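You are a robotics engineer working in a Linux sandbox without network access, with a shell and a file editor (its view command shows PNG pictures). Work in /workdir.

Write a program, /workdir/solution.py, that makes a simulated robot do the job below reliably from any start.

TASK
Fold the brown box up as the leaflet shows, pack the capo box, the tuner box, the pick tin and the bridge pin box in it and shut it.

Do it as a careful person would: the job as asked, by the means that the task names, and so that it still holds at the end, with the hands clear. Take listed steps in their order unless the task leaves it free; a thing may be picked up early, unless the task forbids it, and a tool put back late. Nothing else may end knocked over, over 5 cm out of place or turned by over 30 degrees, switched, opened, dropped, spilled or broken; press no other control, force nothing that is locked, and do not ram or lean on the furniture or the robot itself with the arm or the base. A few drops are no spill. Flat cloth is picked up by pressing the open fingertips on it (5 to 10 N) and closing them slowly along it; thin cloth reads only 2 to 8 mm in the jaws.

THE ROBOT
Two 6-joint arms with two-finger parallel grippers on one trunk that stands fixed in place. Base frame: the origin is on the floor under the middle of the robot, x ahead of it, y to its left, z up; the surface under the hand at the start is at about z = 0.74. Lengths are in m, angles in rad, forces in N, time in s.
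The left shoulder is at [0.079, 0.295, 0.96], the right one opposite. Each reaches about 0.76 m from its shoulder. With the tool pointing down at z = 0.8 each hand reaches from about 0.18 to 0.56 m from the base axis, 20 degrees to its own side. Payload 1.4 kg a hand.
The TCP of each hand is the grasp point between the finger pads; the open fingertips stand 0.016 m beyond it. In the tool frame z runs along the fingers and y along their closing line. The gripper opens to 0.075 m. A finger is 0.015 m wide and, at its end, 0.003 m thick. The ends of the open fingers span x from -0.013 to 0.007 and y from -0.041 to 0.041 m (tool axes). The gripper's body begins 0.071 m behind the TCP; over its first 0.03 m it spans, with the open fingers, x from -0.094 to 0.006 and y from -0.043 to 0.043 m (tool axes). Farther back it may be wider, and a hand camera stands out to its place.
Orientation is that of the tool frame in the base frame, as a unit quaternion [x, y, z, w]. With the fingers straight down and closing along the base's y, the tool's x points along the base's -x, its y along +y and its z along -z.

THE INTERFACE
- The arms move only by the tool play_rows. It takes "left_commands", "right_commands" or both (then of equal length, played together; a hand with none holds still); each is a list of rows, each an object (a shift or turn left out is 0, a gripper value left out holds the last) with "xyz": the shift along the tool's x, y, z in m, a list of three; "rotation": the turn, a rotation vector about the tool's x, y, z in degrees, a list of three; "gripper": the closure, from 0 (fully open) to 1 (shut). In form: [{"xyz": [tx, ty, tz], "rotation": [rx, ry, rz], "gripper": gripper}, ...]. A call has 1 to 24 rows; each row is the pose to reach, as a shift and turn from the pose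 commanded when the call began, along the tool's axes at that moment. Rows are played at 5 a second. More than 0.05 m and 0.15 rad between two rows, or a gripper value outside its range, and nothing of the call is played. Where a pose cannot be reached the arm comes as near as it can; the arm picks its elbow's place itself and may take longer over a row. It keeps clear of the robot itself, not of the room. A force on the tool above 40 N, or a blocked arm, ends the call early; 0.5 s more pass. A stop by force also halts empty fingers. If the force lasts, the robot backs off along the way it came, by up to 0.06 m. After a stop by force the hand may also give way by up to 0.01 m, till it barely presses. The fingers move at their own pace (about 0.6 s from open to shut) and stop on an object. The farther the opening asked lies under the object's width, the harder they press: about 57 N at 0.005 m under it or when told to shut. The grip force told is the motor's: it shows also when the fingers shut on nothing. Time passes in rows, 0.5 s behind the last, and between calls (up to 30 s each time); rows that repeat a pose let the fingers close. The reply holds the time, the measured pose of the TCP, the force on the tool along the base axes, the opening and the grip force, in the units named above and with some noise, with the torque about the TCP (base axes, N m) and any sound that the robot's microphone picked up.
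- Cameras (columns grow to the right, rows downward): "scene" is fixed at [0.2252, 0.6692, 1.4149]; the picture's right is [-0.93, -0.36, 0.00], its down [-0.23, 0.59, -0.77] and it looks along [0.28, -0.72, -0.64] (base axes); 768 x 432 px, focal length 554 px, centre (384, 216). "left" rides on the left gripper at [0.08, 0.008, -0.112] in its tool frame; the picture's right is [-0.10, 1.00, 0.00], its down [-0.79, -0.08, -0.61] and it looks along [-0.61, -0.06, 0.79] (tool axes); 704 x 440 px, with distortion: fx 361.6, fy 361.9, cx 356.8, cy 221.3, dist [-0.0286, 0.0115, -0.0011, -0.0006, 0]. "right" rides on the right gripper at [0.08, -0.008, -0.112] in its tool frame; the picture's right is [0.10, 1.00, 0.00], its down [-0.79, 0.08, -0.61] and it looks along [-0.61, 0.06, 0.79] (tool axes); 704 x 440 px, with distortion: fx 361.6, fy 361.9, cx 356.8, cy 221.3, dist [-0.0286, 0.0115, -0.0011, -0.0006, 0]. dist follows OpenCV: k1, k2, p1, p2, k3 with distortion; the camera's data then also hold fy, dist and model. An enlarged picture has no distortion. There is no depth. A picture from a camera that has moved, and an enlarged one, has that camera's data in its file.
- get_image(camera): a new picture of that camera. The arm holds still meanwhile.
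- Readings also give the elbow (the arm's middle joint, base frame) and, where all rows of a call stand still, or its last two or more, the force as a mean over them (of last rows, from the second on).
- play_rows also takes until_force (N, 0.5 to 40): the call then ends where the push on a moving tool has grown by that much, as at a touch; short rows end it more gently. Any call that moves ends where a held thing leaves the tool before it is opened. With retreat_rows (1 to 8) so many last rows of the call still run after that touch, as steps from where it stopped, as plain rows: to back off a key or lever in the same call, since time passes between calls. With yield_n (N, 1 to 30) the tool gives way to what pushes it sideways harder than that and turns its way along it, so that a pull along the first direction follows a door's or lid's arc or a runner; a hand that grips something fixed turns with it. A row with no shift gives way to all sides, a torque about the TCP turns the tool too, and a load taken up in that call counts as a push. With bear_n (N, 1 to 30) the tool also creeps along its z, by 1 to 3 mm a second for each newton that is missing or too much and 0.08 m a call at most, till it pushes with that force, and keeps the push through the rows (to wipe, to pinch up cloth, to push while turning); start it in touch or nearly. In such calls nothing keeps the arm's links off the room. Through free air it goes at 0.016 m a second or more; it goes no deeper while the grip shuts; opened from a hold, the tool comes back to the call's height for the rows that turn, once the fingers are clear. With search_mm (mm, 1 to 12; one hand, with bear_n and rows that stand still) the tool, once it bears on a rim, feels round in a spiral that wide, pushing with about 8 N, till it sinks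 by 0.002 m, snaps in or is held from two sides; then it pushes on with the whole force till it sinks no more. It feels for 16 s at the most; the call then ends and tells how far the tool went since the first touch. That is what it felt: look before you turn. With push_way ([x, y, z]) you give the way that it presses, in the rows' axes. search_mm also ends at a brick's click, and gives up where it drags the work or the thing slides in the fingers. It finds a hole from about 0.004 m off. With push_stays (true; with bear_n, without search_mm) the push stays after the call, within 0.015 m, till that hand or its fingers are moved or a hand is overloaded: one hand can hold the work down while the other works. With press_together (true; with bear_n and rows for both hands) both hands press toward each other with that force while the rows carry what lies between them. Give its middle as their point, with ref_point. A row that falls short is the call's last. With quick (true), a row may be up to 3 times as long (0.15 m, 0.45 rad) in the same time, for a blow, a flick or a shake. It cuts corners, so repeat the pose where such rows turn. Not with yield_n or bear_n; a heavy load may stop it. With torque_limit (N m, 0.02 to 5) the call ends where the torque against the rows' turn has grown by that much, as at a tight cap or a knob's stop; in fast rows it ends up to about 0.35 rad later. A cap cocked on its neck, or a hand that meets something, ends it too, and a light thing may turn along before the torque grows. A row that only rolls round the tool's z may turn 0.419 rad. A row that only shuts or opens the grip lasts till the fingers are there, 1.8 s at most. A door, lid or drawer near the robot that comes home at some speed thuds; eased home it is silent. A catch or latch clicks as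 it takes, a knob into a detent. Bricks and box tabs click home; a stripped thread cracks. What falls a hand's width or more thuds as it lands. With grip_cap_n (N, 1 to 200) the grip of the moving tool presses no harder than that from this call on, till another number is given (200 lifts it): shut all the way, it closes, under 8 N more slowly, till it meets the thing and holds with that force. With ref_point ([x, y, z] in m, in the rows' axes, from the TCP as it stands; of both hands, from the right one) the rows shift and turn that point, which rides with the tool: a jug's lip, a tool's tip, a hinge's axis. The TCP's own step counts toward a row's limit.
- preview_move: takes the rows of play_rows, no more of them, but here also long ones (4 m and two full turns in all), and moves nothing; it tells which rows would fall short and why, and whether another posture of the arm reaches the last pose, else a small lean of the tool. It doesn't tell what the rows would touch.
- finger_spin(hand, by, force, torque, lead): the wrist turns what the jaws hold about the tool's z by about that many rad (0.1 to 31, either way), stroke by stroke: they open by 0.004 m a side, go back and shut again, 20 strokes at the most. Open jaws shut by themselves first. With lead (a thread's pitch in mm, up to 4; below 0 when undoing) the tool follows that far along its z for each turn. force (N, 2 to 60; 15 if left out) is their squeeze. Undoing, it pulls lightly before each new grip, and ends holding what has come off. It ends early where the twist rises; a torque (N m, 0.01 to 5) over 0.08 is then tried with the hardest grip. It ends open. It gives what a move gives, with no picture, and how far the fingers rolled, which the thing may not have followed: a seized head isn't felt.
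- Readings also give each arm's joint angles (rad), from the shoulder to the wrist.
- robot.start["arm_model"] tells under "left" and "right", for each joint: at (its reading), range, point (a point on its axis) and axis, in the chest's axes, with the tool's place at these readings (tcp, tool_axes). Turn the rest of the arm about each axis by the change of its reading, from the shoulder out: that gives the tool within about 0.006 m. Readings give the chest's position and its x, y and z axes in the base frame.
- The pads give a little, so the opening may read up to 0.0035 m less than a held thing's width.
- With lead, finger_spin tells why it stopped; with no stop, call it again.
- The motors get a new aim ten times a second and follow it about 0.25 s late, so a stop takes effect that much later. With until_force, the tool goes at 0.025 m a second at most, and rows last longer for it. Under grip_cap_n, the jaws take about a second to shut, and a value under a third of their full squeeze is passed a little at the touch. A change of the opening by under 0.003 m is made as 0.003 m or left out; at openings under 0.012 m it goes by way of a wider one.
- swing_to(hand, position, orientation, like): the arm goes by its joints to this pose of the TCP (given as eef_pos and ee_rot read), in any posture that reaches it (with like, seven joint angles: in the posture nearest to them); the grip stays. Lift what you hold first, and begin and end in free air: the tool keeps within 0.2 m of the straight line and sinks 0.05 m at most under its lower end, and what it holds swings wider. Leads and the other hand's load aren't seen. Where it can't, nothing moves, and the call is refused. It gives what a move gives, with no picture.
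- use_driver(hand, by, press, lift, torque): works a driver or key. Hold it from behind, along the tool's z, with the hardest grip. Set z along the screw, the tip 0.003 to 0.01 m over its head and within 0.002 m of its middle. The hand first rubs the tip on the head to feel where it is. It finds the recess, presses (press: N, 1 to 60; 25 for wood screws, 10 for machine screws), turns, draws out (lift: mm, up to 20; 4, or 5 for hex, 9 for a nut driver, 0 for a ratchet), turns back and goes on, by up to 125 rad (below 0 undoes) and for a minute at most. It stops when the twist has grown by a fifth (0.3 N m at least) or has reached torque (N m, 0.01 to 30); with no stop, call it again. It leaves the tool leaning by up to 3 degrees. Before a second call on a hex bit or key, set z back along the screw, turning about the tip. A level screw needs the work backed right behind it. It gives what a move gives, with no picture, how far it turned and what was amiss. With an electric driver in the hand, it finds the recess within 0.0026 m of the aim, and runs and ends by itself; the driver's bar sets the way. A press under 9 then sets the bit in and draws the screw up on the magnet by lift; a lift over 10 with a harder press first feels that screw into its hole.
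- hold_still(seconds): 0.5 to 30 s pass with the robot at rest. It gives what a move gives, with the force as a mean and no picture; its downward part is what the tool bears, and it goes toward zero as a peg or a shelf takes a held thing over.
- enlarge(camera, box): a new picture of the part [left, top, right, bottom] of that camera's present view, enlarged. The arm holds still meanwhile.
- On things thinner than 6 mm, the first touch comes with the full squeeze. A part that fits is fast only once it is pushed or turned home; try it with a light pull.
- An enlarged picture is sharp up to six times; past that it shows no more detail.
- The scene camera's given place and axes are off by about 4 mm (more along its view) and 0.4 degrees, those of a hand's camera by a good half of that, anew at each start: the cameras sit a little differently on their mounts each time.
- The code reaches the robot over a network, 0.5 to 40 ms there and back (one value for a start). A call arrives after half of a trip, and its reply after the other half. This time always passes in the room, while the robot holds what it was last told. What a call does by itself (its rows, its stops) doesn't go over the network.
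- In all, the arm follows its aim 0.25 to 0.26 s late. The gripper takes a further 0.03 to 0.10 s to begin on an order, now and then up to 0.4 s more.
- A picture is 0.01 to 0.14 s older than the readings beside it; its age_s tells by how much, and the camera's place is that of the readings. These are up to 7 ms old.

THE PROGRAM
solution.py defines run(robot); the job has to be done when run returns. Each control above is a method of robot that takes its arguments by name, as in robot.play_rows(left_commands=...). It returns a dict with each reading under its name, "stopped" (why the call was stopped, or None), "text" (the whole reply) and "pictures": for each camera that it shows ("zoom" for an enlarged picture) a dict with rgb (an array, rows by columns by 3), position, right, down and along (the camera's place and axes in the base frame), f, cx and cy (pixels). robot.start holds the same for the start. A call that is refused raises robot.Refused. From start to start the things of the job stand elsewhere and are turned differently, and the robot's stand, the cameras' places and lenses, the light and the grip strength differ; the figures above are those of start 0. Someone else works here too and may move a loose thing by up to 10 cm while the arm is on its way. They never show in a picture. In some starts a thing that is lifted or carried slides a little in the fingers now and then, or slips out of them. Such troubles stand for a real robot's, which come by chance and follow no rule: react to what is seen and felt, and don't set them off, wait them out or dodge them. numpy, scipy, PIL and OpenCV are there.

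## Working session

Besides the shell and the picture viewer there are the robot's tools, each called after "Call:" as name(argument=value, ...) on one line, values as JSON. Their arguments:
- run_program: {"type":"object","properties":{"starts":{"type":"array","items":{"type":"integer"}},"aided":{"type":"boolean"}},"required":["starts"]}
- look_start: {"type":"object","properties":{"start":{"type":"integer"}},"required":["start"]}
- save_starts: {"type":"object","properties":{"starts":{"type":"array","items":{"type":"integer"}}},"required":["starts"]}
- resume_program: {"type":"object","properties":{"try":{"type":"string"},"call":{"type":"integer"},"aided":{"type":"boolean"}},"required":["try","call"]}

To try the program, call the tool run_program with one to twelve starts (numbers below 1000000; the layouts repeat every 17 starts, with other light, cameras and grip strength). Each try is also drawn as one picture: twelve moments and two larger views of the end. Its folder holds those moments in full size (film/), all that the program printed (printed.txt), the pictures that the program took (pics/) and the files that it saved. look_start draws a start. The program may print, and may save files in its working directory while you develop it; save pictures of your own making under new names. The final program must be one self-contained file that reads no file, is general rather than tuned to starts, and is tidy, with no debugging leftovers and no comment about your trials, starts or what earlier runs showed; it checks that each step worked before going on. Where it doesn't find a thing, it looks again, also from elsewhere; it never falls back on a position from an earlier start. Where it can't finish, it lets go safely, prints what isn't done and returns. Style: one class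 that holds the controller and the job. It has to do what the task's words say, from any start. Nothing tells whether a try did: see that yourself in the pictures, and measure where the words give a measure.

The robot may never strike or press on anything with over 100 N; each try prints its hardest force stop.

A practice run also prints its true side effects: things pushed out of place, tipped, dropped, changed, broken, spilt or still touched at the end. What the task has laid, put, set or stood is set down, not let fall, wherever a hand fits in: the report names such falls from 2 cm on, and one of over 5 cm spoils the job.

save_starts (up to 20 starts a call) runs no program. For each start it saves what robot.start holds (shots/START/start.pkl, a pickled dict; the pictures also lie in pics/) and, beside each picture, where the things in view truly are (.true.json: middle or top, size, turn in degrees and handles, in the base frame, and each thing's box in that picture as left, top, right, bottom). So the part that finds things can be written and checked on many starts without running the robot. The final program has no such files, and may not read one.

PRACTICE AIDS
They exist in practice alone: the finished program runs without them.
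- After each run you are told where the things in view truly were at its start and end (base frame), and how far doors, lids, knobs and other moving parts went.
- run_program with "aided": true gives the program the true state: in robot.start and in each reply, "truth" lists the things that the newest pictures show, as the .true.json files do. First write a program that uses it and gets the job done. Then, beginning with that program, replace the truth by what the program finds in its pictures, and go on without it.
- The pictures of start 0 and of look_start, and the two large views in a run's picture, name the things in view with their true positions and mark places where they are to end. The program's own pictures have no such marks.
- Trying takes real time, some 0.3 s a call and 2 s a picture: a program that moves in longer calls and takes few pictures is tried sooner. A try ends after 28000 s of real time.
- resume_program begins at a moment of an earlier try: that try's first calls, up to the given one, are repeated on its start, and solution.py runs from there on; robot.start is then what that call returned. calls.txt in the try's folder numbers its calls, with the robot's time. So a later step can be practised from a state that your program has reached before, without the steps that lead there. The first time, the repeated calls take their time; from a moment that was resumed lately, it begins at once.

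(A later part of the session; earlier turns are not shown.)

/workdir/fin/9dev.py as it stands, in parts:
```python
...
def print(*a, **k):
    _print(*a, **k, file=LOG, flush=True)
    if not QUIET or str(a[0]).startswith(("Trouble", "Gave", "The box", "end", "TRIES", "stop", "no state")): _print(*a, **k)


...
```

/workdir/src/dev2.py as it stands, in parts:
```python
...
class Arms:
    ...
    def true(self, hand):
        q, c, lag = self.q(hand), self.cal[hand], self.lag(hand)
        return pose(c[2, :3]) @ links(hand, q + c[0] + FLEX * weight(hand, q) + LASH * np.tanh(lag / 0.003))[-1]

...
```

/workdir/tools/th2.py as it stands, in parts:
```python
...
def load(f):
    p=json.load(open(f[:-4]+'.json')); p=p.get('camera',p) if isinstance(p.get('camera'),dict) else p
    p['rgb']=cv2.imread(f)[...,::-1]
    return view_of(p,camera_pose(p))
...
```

```bash
cd /workdir; ls runs/110_start32 | head -30 | tr '\n' ' '; sed -n '296,318p;336,350p;360,375p' runs/110_start32/calls.txt | cut -c1-200; cat tools/dry3.py; cat runs/110_start32/report.txt 2>/dev/null | head -30
```

```text
calls.txt film film.png log.txt pics printed.txt solution.py state_105_203.90.pkl state_118_236.70.pkl state_135_269.10.pkl state_151_305.90.pkl state_178_350.20.pkl state_187_362.90.pkl state_203_393.80.pkl state_235_438.00.pkl state_265_478.80.pkl state_277_501.40.pkl state_288_521.20.pkl state_317_550.60.pkl state_349_584.80.pkl state_374_613.40.pkl state_398_645.00.pkl state_424_679.60.pkl state_43_72.00.pkl state_450_721.00.pkl state_477_757.40.pkl state_505_797.30.pkl state_66_126.10.pkl state_83_159.10.pkl state_92_173.20.pkl 296 527.7 s preview_move
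297 527.8 s preview_move
298 527.8 s preview_move
299 527.9 s preview_move
300 527.9 s preview_move
301 527.9 s preview_move
302 531.9 s play_rows
303 532.0 s get_image
304 533.2 s play_rows
305 534.0 s play_rows
306 534.7 s play_rows
307 535.5 s play_rows
308 536.4 s play_rows
309 537.3 s play_rows
310 538.4 s play_rows
311 539.4 s play_rows
312 542.0 s play_rows
313 543.5 s play_rows
314 546.7 s play_rows
315 549.0 s play_rows
316 549.8 s swing_to
317 550.6 s swing_to
318 552.5 s play_rows
336 566.7 s play_rows
337 567.5 s play_rows
338 568.3 s play_rows
339 569.7 s play_rows
340 571.2 s play_rows
341 572.2 s play_rows
342 572.7 s play_rows
343 573.7 s play_rows
344 576.2 s play_rows
345 577.8 s play_rows
346 581.0 s play_rows
347 583.3 s play_rows
348 584.1 s swing_to
349 584.8 s swing_to
350 586.7 s play_rows
360 595.1 s get_image
361 596.4 s play_rows
362 597.1 s play_rows
363 597.9 s play_rows
364 598.6 s play_rows
365 599.4 s play_rows
366 600.1 s play_rows
367 601.2 s play_rows
368 602.2 s play_rows
369 604.8 s play_rows
370 606.3 s play_rows
371 609.5 s play_rows
372 611.9 s play_rows
373 612.6 s swing_to
374 613.4 s swing_to
375 615.4 s play_rows
# dry run from a saved state, with the true commands (aim): least clearance per line
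import sys, pickle, glob, numpy as np
sys.path.insert(0,'/workdir/tools')
from dry2 import *
class Dry3(Dry):
    def __init__(s,keep=None,box=None):
        super().__init__(box or (0.38,0,0)); s.lines={}
        if keep:
            for k in ('box','folds','errors','things','clicks','table_edge'): setattr(s,k,keep[k])
            for h in HAND: s.goal[h]=s.placed(h,s.lookout(h)); s.now[h]=s.goal[h]
    aim=BoxPacker.aim
    def note(s,k,v,*info):
        super().note(k,v,*info)
        if k in('arms','plate'): s.lines[k,s.line]=min(v,s.lines.get((k,s.line),9))
    def tight(s,arms=0.02,plate=0.006): return ' '.join('%s@%s=%.0f'%(k,l,1000*v) for (k,l),v in s.lines.items() if v<dict(arms=arms,plate=plate)[k])
def state(run,call): return pickle.load(open(glob.glob('/workdir/runs/%s/state_%d_*.pkl'%(run,call))[0],'rb'))
if __name__=='__main__':
    d=Dry3(state(sys.argv[1],int(sys.argv[2]))); getattr(d,sys.argv[3])(int(sys.argv[4])); print(d.tight())
```

```bash
cd /workdir; ls runs/110_start32/pics | tr '\n' ' ' | cut -c1-2500; ls runs/110_start32/film; cat tools/mont.py
```

```text
000_left.json 000_left.png 000_right.json 000_right.png 000_scene.json 000_scene.png 003_scene.json 003_scene.png 005_left.json 005_left.png 008_left.json 008_left.png 010_left.json 010_left.png 013_left.json 013_left.png 015_left.json 015_left.png 018_left.json 018_left.png 020_left.json 020_left.png 022_left.json 022_left.png 026_right.json 026_right.png 029_right.json 029_right.png 031_right.json 031_right.png 034_right.json 034_right.png 036_right.json 036_right.png 039_right.json 039_right.png 041_right.json 041_right.png 044_right.json 044_right.png 056_left.json 056_left.png 057_right.json 057_right.png 085_left.json 085_left.png 086_right.json 086_right.png 106_left.json 106_left.png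 107_right.json 107_right.png 117_left.json 117_left.png 118_right.json 118_right.png 133_left.json 133_left.png 134_right.json 134_right.png 148_left.json 148_left.png 149_right.json 149_right.png 167_left.json 167_left.png 168_right.json 168_right.png 186_left.json 186_left.png 187_right.json 187_right.png 215_left.json 215_left.png 216_right.json 216_right.png 225_left.json 225_left.png 226_right.json 226_right.png 242_left.json 242_left.png 243_right.json 243_right.png 276_left.json 276_left.png 277_right.json 277_right.png 308_left.json 308_left.png 309_right.json 309_right.png 321_left.json 321_left.png 322_right.json 322_right.png 333_left.json 333_left.png 334_right.json 334_right.png 336_left.json 336_left.png 346_left.json 346_left.png 363_left.json 363_left.png 364_right.json 364_right.png 366_left.json 366_left.png 368_left.json 368_left.png 376_left.json 376_left.png 396_left.json 396_left.png 397_right.json 397_right.png 399_left.json 399_left.png 405_left.json 405_left.png 422_left.json 422_left.png 423_right.json 423_right.png 425_left.json 425_left.png 428_left.json 428_left.png 444_left.json 444_left.png 447_left.json 447_left.png 448_right.json 448_right.png 449_scene.json 449_scene.png 451_right.json 451_right.png 454_right.json 454_right.png 471_right.json 471_right.png 474_left.json 474_left.png 475_right.json 475_right.png 477_right.json 477_right.png 479_left.json 479_left.png 480_scene.json 480_scene.png 482_left.json 482_left.png 484_left.json 484_left.png 487_left.json 487_left.png 498_left.json 498_left.png 500_left.json 500_left.png 501_right.json 501_right.png 503_right.json 503_right.png 507_right.json 507_right.png 526_right.json 526_right.png 528_left.json 528_left.png 529_right.json 529_right.png 557_left.json 557_left.png 558_right.jso
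00_0s.png
01_36s.png
02_62s.png
03_104s.png
04_156s.png
05_219s.png
06_275s.png
07_380s.png
08_524s.png
09_648s.png
10_692s.png
11_800s.png
import cv2, sys, numpy as np
# mont.py out cols width files...
out, cols, w = sys.argv[1], int(sys.argv[2]), int(sys.argv[3])
ims=[]
for f in sys.argv[4:]:
    im=cv2.imread(f); im=cv2.resize(im,(w,int(w*im.shape[0]/im.shape[1])),interpolation=cv2.INTER_AREA)
    cv2.putText(im,f.split('/')[-1][:-4],(4,14),0,0.45,(0,0,255),1); ims.append(im)
h=max(i.shape[0] for i in ims)
ims=[np.pad(i,((0,h-i.shape[0]),(0,0),(0,0))) for i in ims]
while len(ims)%cols: ims.append(ims[0]*0)
cv2.imwrite(out,np.vstack([np.hstack(ims[k:k+cols]) for k in range(0,len(ims),cols)]))
```

```bash
cd /workdir; r=runs/110_start32; python3 tools/mont.py tmp/m.png 2 700 $r/film/08_524s.png $r/film/09_648s.png $r/pics/333_left.png $r/pics/363_left.png $r/pics/396_left.png $r/pics/422_left.png
```

```text
(no output)
```

View /workdir/tmp/m.png

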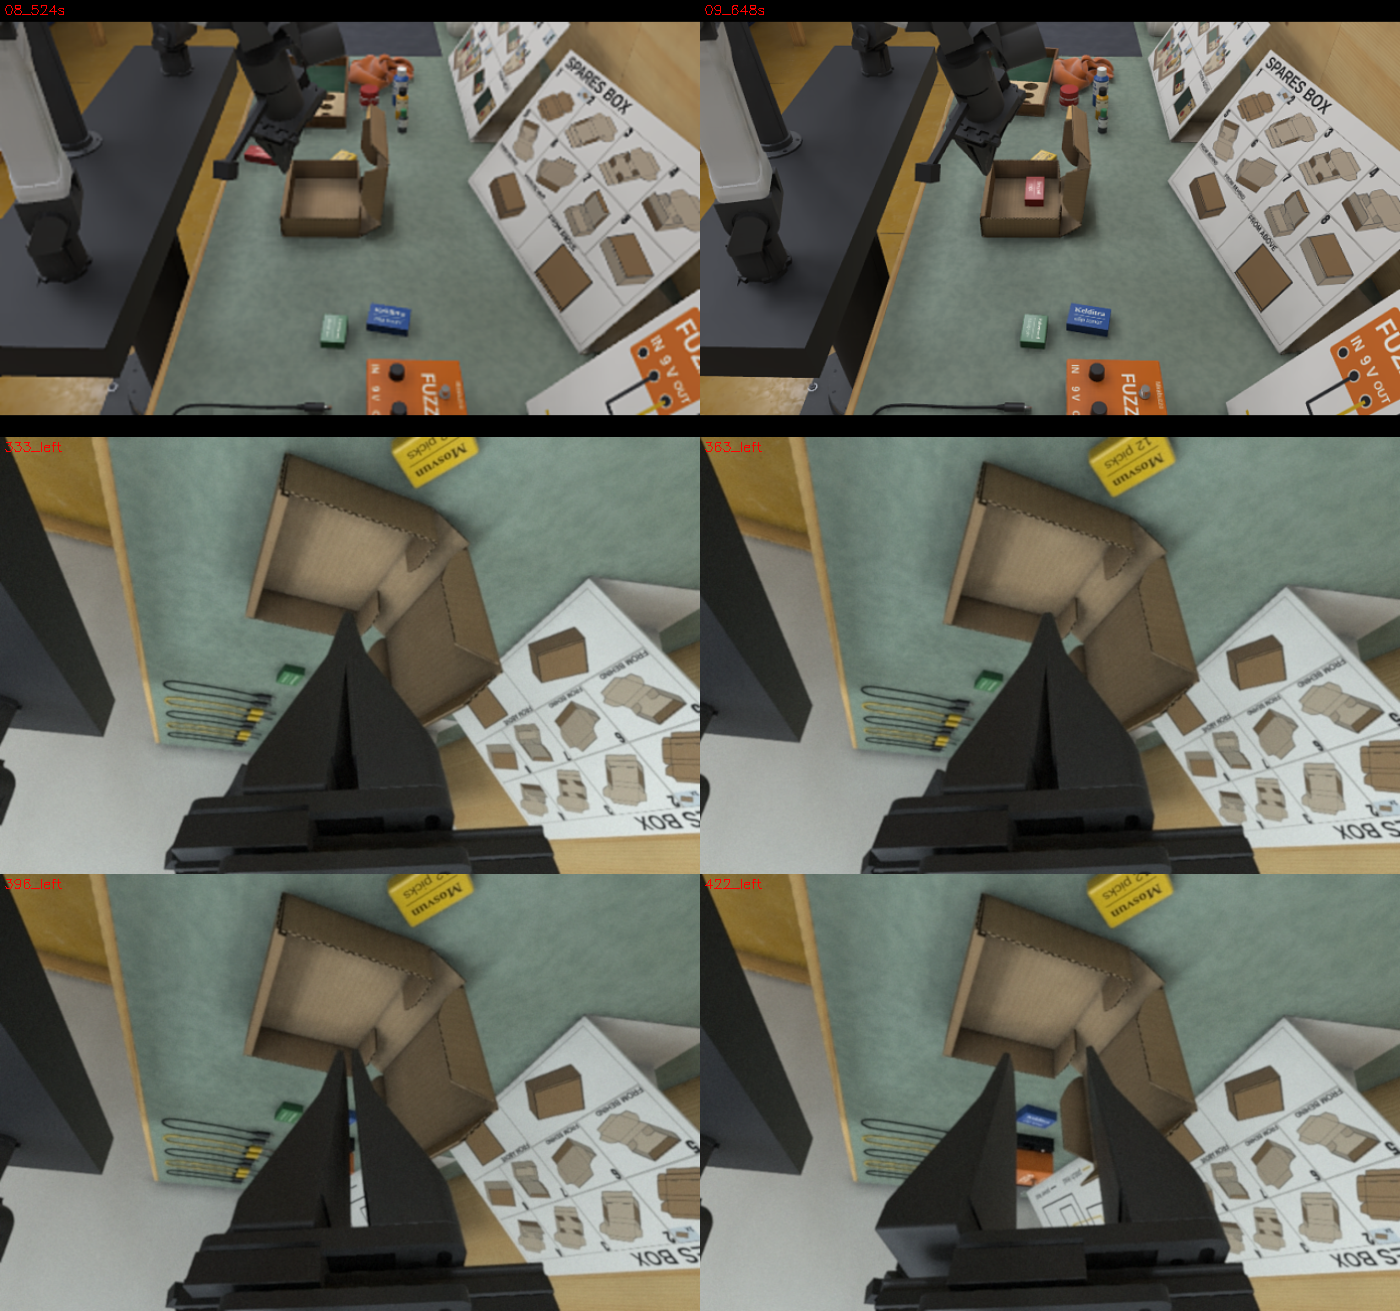

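```bash
cd /workdir; python3 - <<'E'
import sys,glob,pickle,numpy as np
for f in sorted(glob.glob('runs/110_start32/state_*'),key=lambda f:int(f.split('_')[-2])):
    k=pickle.load(open(f,'rb'))
    t=[t for t in k['last'].get('truth') or [] if 'care' in t['name']]
    print(f.split('/')[-1], k['tries'][-1:] , [(x['name'],x.get('centre'),x.get('yaw'),x.get('size')) for x in t][:1])
import json
for f in glob.glob('shots/15/pics/*scene.true.json'):
    for t in json.load(open(f)): 
        if isinstance(t,dict) and not t['name'].startswith('brown'): print(t['name'],t.get('centre'),t.get('size'),t.get('yaw'))
E
tail -30 runs/110_start32/printed.txt | cut -c1-300
```

```text
state_43_72.00.pkl [] []
state_66_126.10.pkl ['the right side'] []
state_83_159.10.pkl ['the left side'] []
state_92_173.20.pkl ['placing the box'] []
state_105_203.90.pkl ['the left ears'] []
state_118_236.70.pkl ['the right ears'] []
state_135_269.10.pkl ['creasing the ends'] []
state_151_305.90.pkl ['creasing the ends'] []
state_178_350.20.pkl ['the front wall'] []
state_187_362.90.pkl ['placing the tray'] []
state_203_393.80.pkl ['the lid'] []
state_235_438.00.pkl ['the left wing'] []
state_265_478.80.pkl ['the right wing'] []
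state_277_501.40.pkl ['the tuck'] []
state_288_521.20.pkl ['squaring the front wall'] []
state_317_550.60.pkl ['packing the capo box'] []
state_349_584.80.pkl ['packing the capo box'] []
state_374_613.40.pkl ['packing the capo box'] []
state_398_645.00.pkl ['packing the capo box'] []
state_424_679.60.pkl ['packing the tuner box'] []
state_450_721.00.pkl ['packing the pick tin'] []
state_477_757.40.pkl ['packing the bridge pin box'] []
state_505_797.30.pkl ['shutting the lid'] []
Trouble with creasing the ends: the inner wall is not in the left hand
Trouble with packing the capo box: a pose was out of reach
Trouble with packing the capo box: stopped in row 1 (left hand): the held thing left the tool; the commanded pose is now the measured one
Trouble with packing the capo box: a pose was out of reach
The box is folded, packed and shut.
end c508 t=800 box 394 -24 z741 yaw 1 tilt 0 Rwing=92 Rside=89 Lwing=92 Lside=89 Rfear=90 Lfear=90 top=84 lid=93 Lbear=89 Rbear=90 tuck=87
TRIES {'creasing the ends': 2, 'packing the capo box': 4} troubles ('creasing the ends', 'packing the capo box', 'packing the capo box', 'packing the capo box')
```

```bash
cd /workdir; python3 - <<'E'
import cv2,numpy as np
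r='runs/110_start32/film/'
ims=[cv2.imread(r+f) for f in ('00_0s.png','07_380s.png','08_524s.png','09_648s.png','10_692s.png','11_800s.png')]
print(ims[0].shape)
h,w=ims[0].shape[:2]
c=[cv2.resize(i[int(.04*h):int(.45*h),int(.3*w):int(.68*w)],None,fx=1.6*768/w,fy=1.6*768/w) for i in ims]
cv2.imwrite('tmp/m.png',np.vstack([np.hstack(c[:3]),np.hstack(c[3:])]))
E
```

```text
(400, 640, 3)
```

View /workdir/tmp/m.png

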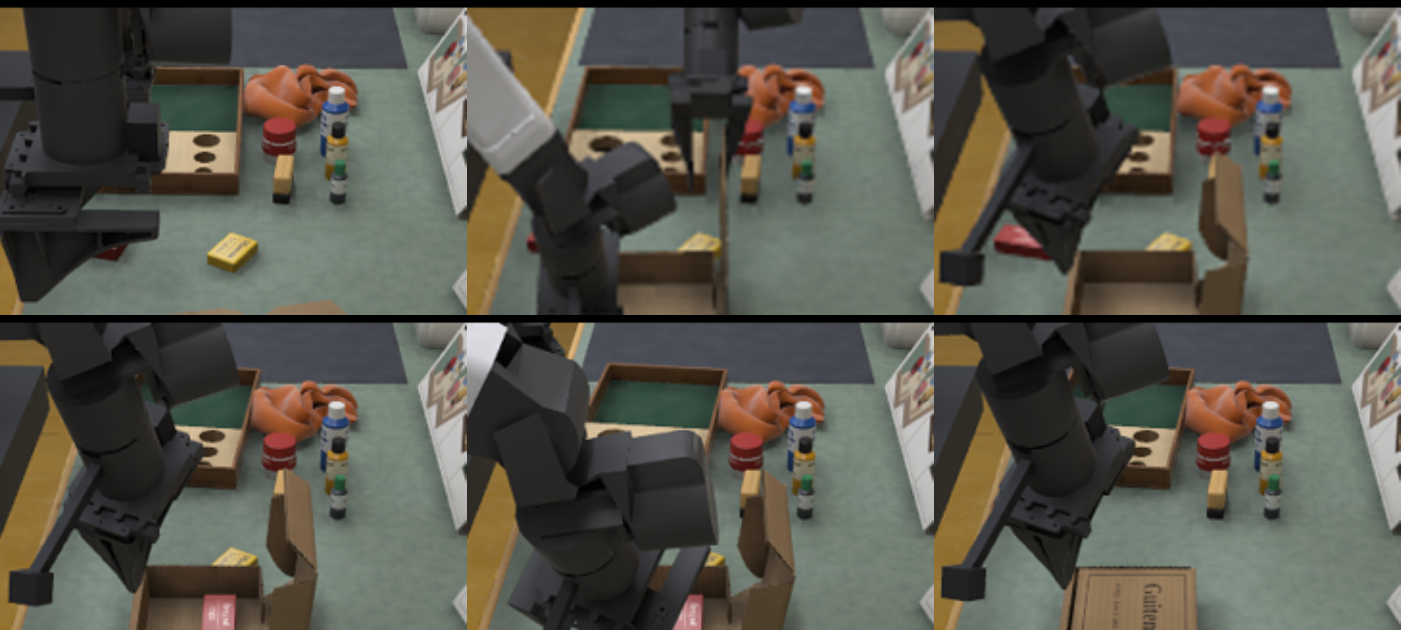

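```bash
cd /workdir; r=runs/110_start31; sed -n '356,374p' $r/calls.txt | tr '\n' ';'; ls $r/pics/*right.png | tail -24 | tr '\n' ' '; cat tools/th2.py | head -40
```

```text
356 594.4 s get_image;357 597.2 s play_rows;358 597.2 s get_image;359 597.3 s get_image;360 597.8 s get_image;361 600.7 s play_rows;362 600.7 s get_image;363 600.9 s preview_move;364 603.5 s play_rows;365 603.5 s get_image;366 604.6 s play_rows;367 607.1 s play_rows;368 608.7 s play_rows;369 611.2 s play_rows;370 613.8 s play_rows;371 614.5 s swing_to;372 615.3 s swing_to;373 617.2 s play_rows;374 617.2 s get_image;runs/110_start31/pics/351_right.png runs/110_start31/pics/353_right.png runs/110_start31/pics/356_right.png runs/110_start31/pics/373_right.png runs/110_start31/pics/376_right.png runs/110_start31/pics/404_right.png runs/110_start31/pics/407_right.png runs/110_start31/pics/410_right.png runs/110_start31/pics/420_right.png runs/110_start31/pics/422_right.png runs/110_start31/pics/425_right.png runs/110_start31/pics/436_right.png runs/110_start31/pics/438_right.png runs/110_start31/pics/441_right.png runs/110_start31/pics/451_right.png runs/110_start31/pics/453_right.png runs/110_start31/pics/456_right.png runs/110_start31/pics/467_right.png runs/110_start31/pics/469_right.png runs/110_start31/pics/472_right.png runs/110_start31/pics/482_right.png runs/110_start31/pics/484_right.png runs/110_start31/pics/488_right.png runs/110_start31/pics/498_right.png import sys,json,glob,numpy as np,cv2
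G={}; exec(''.join(open('/workdir/fin/%s.py'%f).read() for f in ('1geo',)),G); globals().update(G)
def load(f):
    p=json.load(open(f[:-4]+'.json')); p=p.get('camera',p) if isinstance(p.get('camera'),dict) else p
    p['rgb']=cv2.imread(f)[...,::-1]
    return view_of(p,camera_pose(p))
if __name__=='__main__':
  for f in sys.argv[1:]:
    v=load(f); out=[]
    for n in THINGS:
        m,p,s=find_thing(v,n); out.append('%-28s'%('-' if p is None else '%.1f (%.0f %.0f %.0f)%s'%(m,*(place_of(p)*(1000,1000,1)),'' if s[1]>30 else 'S')))
    print(f.split('/')[-1][:-4].ljust(10),np.round(v['white'],2),*out)
```

```bash
cd /workdir; r=runs/110_start31; python3 tools/th2.py $r/pics/{407,410,422,425,453,456}_right.png; python3 tools/mont.py tmp/m.png 2 700 $r/pics/{407,410,453,456}_right.png
```

```text
407_right  (0.1+0.11j) 8.3 (448 38 90)              9.5 (456 -43 98)S            7.2 (202 -20 95)             0.4 (602 -268 -30)          
410_right  (0.1+0.11j) 3.4 (420 129 87)             -                            2.3 (363 114 85)             5.4 (608 -243 24)           
422_right  (0.1+0.11j) 11.4 (452 33 84)             9.1 (456 -32 91)             6.2 (202 -21 93)             0.4 (602 -269 150)          
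425_right  (0.1+0.11j) 3.0 (420 123 86)             -                            2.3 (363 110 86)             4.8 (606 -246 15)           
453_right  (0.1+0.11j) 9.0 (523 -349 -5)S           9.4 (456 -33 91)             6.4 (202 -22 93)             0.4 (603 -269 150)          
456_right  (0.1+0.11j) 3.1 (420 125 86)             -                            2.2 (362 114 85)             5.1 (607 -244 16)           
```

View /workdir/tmp/m.png

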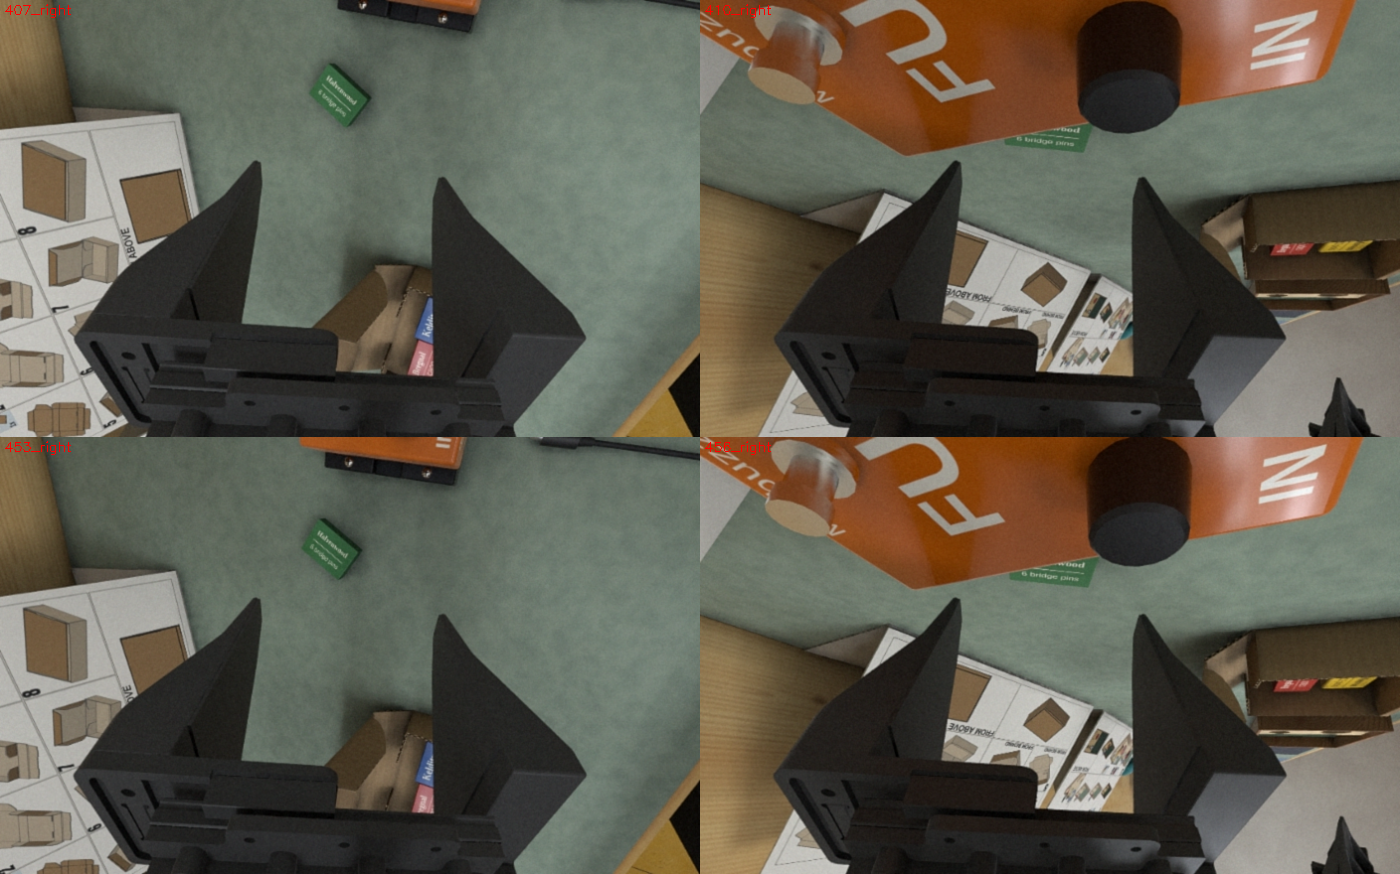

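```bash
cd /workdir; ls shots/14/pics; python3 - <<'E'
import json,glob
for k in (14,15):
  d=json.load(open(glob.glob('shots/%d/pics/*scene.true.json'%k)[0]))
  L=d if isinstance(d,list) else d.get('things',d)
  for t in L:
    if not t['name'].startswith('brown box '): print({a:b for a,b in t.items() if a not in('box','handles')})
  print()
E
cat tools/dry2.py
```

```text
000_left.json
000_left.png
000_left.true.json
000_right.json
000_right.png
000_right.true.json
000_scene.json
000_scene.png
000_scene.true.json
{'name': 'brown box', 'centre': [0.381, -0.081, 0.741], 'size': [0.173, 0.138, 0.003], 'yaw': -95.0, 'tilt': 0, 'foot_top_z': [0.74, 0.743]}
{'name': 'capo box', 'centre': [0.286, 0.107, 0.749], 'size': [0.072, 0.036, 0.018], 'yaw': 12.0, 'tilt': 0, 'foot_top_z': [0.74, 0.758]}
{'name': 'tuner box', 'centre': [0.384, -0.309, 0.749], 'size': [0.062, 0.04, 0.018], 'yaw': -147.0, 'tilt': 0, 'foot_top_z': [0.74, 0.758]}
{'name': 'pick tin', 'centre': [0.459, 0.148, 0.748], 'size': [0.055, 0.04, 0.016], 'yaw': 17.0, 'tilt': 0, 'foot_top_z': [0.74, 0.756]}
{'name': 'bridge pin box', 'centre': [0.586, -0.276, 0.748], 'size': [0.05, 0.036, 0.016], 'yaw': 151.0, 'tilt': 0, 'foot_top_z': [0.74, 0.756]}
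{'name': 'care case', 'centre': [0.337, 0.467, 0.756], 'size': [0.32, 0.194, 0.032], 'yaw': -90.0, 'tilt': 0, 'foot_top_z': [0.74, 0.772]}
{'name': 'wax pot', 'centre': [0.487, 0.407, 0.765], 'size': [0.046, 0.046, 0.05], 'yaw': -90.0, 'tilt': 0, 'foot_top_z': [0.74, 0.79]}
{'name': 'orange duster', 'centre': [0.521, 0.556, 0.759], 'corners': [[0.443, 0.617, 0.748], [0.503, 0.465, 0.745], [0.601, 0.539, 0.754], [0.602, 0.623, 0.742]], 'top_z': 0.796, 'own_corners': [[0.591, 0.631, 0.741], [0.601, 0.539, 0.754], [0.473, 0.548, 0.741], [0.443, 0.617, 0.748]], 'lies_open': 0.24}
{'name': 'string cleaner bottle', 'centre': [0.562, 0.422, 0.787], 'size': [0.036, 0.036, 0.095], 'yaw': -90.0, 'tilt': 0, 'foot_top_z': [0.74, 0.835]}
{'name': 'fret brush', 'centre': [0.492, 0.317, 0.76], 'size': [0.022, 0.06, 0.04], 'yaw': -6.0, 'tilt': 0, 'foot_top_z': [0.74, 0.78]}

{'name': 'brown box', 'centre': [0.355, -0.131, 0.741], 'size': [0.173, 0.138, 0.003], 'yaw': -77.0, 'tilt': 0, 'foot_top_z': [0.74, 0.743]}
{'name': 'capo box', 'centre': [0.262, 0.133, 0.749], 'size': [0.072, 0.036, 0.018], 'yaw': -15.0, 'tilt': 0, 'foot_top_z': [0.74, 0.758]}
{'name': 'tuner box', 'centre': [0.512, -0.297, 0.749], 'size': [0.062, 0.04, 0.018], 'yaw': -10.0, 'tilt': 0, 'foot_top_z': [0.74, 0.758]}
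{'name': 'pick tin', 'centre': [0.43, 0.118, 0.748], 'size': [0.055, 0.04, 0.016], 'yaw': -121.0, 'tilt': 0, 'foot_top_z': [0.74, 0.756]}
{'name': 'bridge pin box', 'centre': [0.431, -0.319, 0.748], 'size': [0.05, 0.036, 0.016], 'yaw': -94.0, 'tilt': 0, 'foot_top_z': [0.74, 0.756]}

# kinematic dry run of the steps; import and call trial()
import sys, pickle, numpy as np
G={}; exec(''.join(open('/workdir/fin/%s.py'%f).read() for f in ('1geo','2poses','3class')),G); globals().update(G)
START=pickle.load(open('/workdir/shots/0/start.pkl','rb'))
LAY=[(.412,.05,6),(.463,.014,-9),(.346,.003,7),(.424,.08,10),(.331,.044,-7),(.425,.002,1),(.39,-.003,-8),(.432,.007,14),(.301,.048,-10),(.429,-.022,19),(.343,-.073,16),(.366,-.052,10),(.356,-.105,-14),(.42,-.018,-3),(.381,-.081,-5),(.355,-.131,13),(.365,-.007,-20)]
def apart(one, two):
    (a, ra), (b, rb) = one, two
    u, v, w = (a[:, 1] - a[:, 0])[:, None], (b[:, 1] - b[:, 0])[None], a[:, None, 0] - b[None, :, 0]
    uu, uv, vv, uw, vw = ((x * y).sum(-1) for x, y in ((u, u), (u, v), (v, v), (u, w), (v, w)))
    s = np.clip((uv * vw - vv * uw) / (uu * vv - uv * uv + 1e-14), 0, 1)
    t = np.clip((uv * s + vw) / vv, 0, 1)
    s = np.clip((uv * t - uw) / uu, 0, 1)
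    return (np.linalg.norm(w + s[..., None] * u - t[..., None] * v, axis=-1) - ra[:, None] - rb).min()
BODY=np.array([(x, y, z) for x in (-0.094, 0.006) for y in (-0.043, 0.043) for z in (-0.071, -0.1)] + [(x, y, -0.12 + z) for x in (0.066, 0.11) for y in (-0.02, 0.02) for z in (-0.02, 0.02)])
class Fake:
    Refused=KeyError
    start=START
class Dry(BoxPacker):
    def __init__(s,box):
        super().__init__(Fake()); s.box=lying(*box); s.t=0; s.tries=["x"]; s.reset(); s.intravel=False; s.now={}
        for h in HAND: s.goal[h]=s.placed(h,s.lookout(h)); s.now[h]=s.goal[h]; s.gap[h]=0
    def reset(s): s.w=dict(reach=(9,),j6=(9,),arms=(9,),plate=(9,),hit=(9,),low=(9,)); s.n=0
    def note(s,k,v,*info):
        if v<s.w[k][0]: s.w[k]=(v,s.line,*info)
    def joints(s,h): return joints_for(h,s.now[h])[0] if hasattr(s,'now') else super().joints(h)
    def aim(s,h,t,push,lead=0): return t
    def settle(s,*h): pass
    def holds(s,*a): pass
    def call(s,c,**k): s.t+=1.5
    def in_short_rows(s,r,g): return r,g
    def travel(s,*a):
        s.intravel=True; super().travel(*a); s.intravel=False
    def play(s,rows,gaps):
        f=sys._getframe()
        while f.f_code.co_name in('play','move','travel'): f=f.f_back
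        s.line='%s:%d'%(f.f_code.co_name,f.f_lineno)
        n=len(next(iter(rows.values()))); s.t+=n/5+.5*np.ceil(n/24); fr=panel_frames(s.box,s.folds)
        for k in range(0,n):
            for h in rows: s.now[h]=rows[h][k]
            if k%2 and k<n-1: continue
            g={h:gaps[h][k] if h in gaps else s.gap[h] for h in HAND}; Q={h:joints_for(h,s.now[h]) for h in HAND}
            s.note('arms',apart(*[shell(h,Q[h][0],g[h]) for h in HAND]))
            for h in rows:
                q,m=Q[h]; s.note('reach',m,h,q.round(2)); s.note('j6',2.059-abs(q[5]),h)
                p=carry(s.now[h],np.vstack([finger_points(g[h])[::3],BODY]))
                s.note('plate',np.maximum(p[:,0]-0.166,p[:,2]-0.875).min(),h)
                if s.intravel:
                    s.note('low',p[:,2].min()-TABLE,h)
                    for F,o,part in zip(fr,OUTLINES,PARTS):
                        l=carry(inv(F),p)*1000; i=inside(o,l)
                        if i.any(): s.note('hit',abs(l[i,2]-1.4).min()/1000,h,part)
    def look(s): s.travel(1,*(to(s.lookout(h),gap=0) for h in HAND))
def prepared(box,stage):
    d=Dry(box)
    for h in HAND:
        if stage>=1: d.expect(h,side=18)
        if stage>=2: d.expect(h,side=86,fear=-22,bear=-22)
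        if stage>=3: d.expect(h,side=87,fear=85,bear=85)
        if stage>=4: d.expect(back=15,front=20,inner=59)
        if stage>=5: d.expect(front=89,top=82,inner=97); d.clicks=2
        if stage>=6: d.expect(back=45,lid=42)
        if stage>=8: d.expect(h,wing=92)
        if stage>=9: d.expect(tuck=50)
    return d
STAGE=dict(first=0,second=1,fold_ears=2,crease_ends=3,roll_front=4,latch=5,raise_lid=5,wing1=6,wing2=7,fold_tuck=8,shut=9)
def trial(box,op,s):
    d=prepared(box,STAGE[op])
    if op=='wing2': d.expect(-s,wing=92)
    getattr(d,dict(first='fold_side',second='fold_side',wing1='fold_wing',wing2='fold_wing').get(op,op))(s); d.look()
    return d
def brief(d):
    w=d.w; return '%5.2f %4.2f %3.0f %4.0f'%(w['reach'][0],w['j6'][0],w['arms'][0]*1000,w['plate'][0]*1000)
if __name__=='__main__':
    np.set_printoptions(suppress=True)
    if sys.argv[1]=='one':
        box=[float(x) for x in sys.argv[2:5]]
        for op in sys.argv[5:] or STAGE:
            d=trial(box,op,1); print(op,'t=%.0f'%d.t,*['%s %.3f %s;'%(k,v[0],' '.join(map(str,v[1:]))) for k,v in d.w.items()])
    else:
        ops=sys.argv[1:]; print('reach j6 arms plate:',*ops)
        for k,b in enumerate(LAY): print('%2d %.3f %6.3f %3d'%(k,*b),*['| '+' / '.join(brief(trial(b,op,s)) for s in HAND) for op in ops])
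```

```bash
cd /workdir; cat > tools/lay.py <<'E'
import json,glob,pickle,numpy as np
def layout(k):
    out={}
    for f in glob.glob('/workdir/shots/%d/pics/*.true.json'%k):
        d=json.load(open(f))
        for t in (d if isinstance(d,list) else d.get('things',d)):
            if 'size' in t and not t['name'].startswith('brown box '): out[t['name']]=t
    return out
if __name__=='__main__':
  for k in range(17):
    L=layout(k); print(k,' '.join('%s(%d,%d,%d)'%(n.split()[0],*(1000*np.array(t['centre'][:2])),t['yaw']%180) for n,t in L.items() if n in('capo box','tuner box','pick tin','bridge pin box')))
    print('     ',' '.join('%s(%d,%d|%dx%dx%d)'%(n.replace(' ','_')[:14],*(1000*np.array(t['centre'][:2])),*(1000*np.array(t['size']))) for n,t in L.items() if n not in('brown box','capo box','tuner box','pick tin','bridge pin box') and abs(t['centre'][1])<0.52 and 'lead' not in n))
E
python3 tools/lay.py | cut -c1-330
```

```text
0 capo(492,260,141) tuner(325,-184,59) pick(646,278,56) bridge(654,-116,15)
      
1 capo(412,232,153) tuner(370,-255,92) pick(611,182,26) bridge(570,-189,178)
      patch_plug(470,-471|14x14x66)
2 capo(338,235,137) tuner(463,-219,7) pick(497,215,140) bridge(541,-212,97)
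      fret_brush(442,317|22x60x40) power_plug(360,-433|12x12x46)
3 capo(275,270,171) tuner(459,-150,166) pick(374,270,146) bridge(340,-145,106)
      power_plug(410,-333|12x12x46) patch_plug(420,-379|14x14x66)
4 capo(360,240,56) tuner(347,-192,51) pick(510,216,73) bridge(484,-191,94)
      
5 capo(453,193,90) tuner(411,-316,5) pick(238,211,145) bridge(415,-203,52)
      power_plug(410,-433|12x12x46)
6 capo(272,230,118) tuner(324,-281,13) pick(458,201,67) bridge(443,-197,106)
      
7 capo(380,234,122) tuner(301,-233,97) pick(501,218,145) bridge(485,-235,132)
      power_plug(410,-341|12x12x46) fret_brush(492,367|22x60x40)
8 capo(296,251,150) tuner(324,-208,103) pick(354,349,167) bridge(409,-165,94)
      
9 capo(341,178,91) tuner(573,-189,42) pick(458,199,88) bridge(299,-220,26)
      care_case(387,517|320x194x32) power_plug(460,-383|12x12x46) wax_pot(537,457|46x46x50)
10 capo(481,219,140) tuner(532,-276,54) pick(328,165,83) bridge(356,-279,49)
      
11 capo(281,149,98) tuner(563,-176,177) pick(574,168,11) bridge(342,-324,126)
      power_plug(360,-433|12x12x46)
12 capo(281,127,48) tuner(546,-325,26) pick(370,141,20) bridge(361,-372,35)
      
13 capo(454,197,64) tuner(366,-220,110) pick(272,278,90) bridge(573,-241,158)
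      care_case(337,517|320x194x32) power_plug(410,-341|12x12x46)
14 capo(286,107,12) tuner(384,-309,33) pick(459,148,17) bridge(586,-276,151)
      care_case(337,467|320x194x32) wax_pot(487,407|46x46x50) string_cleaner(562,422|36x36x95) fret_brush(492,317|22x60x40)
15 capo(262,133,165) tuner(512,-297,170) pick(430,118,59) bridge(431,-319,86)
      
16 capo(275,288,123) tuner(254,-183,90) pick(292,203,157) bridge(359,-271,155)
      
```

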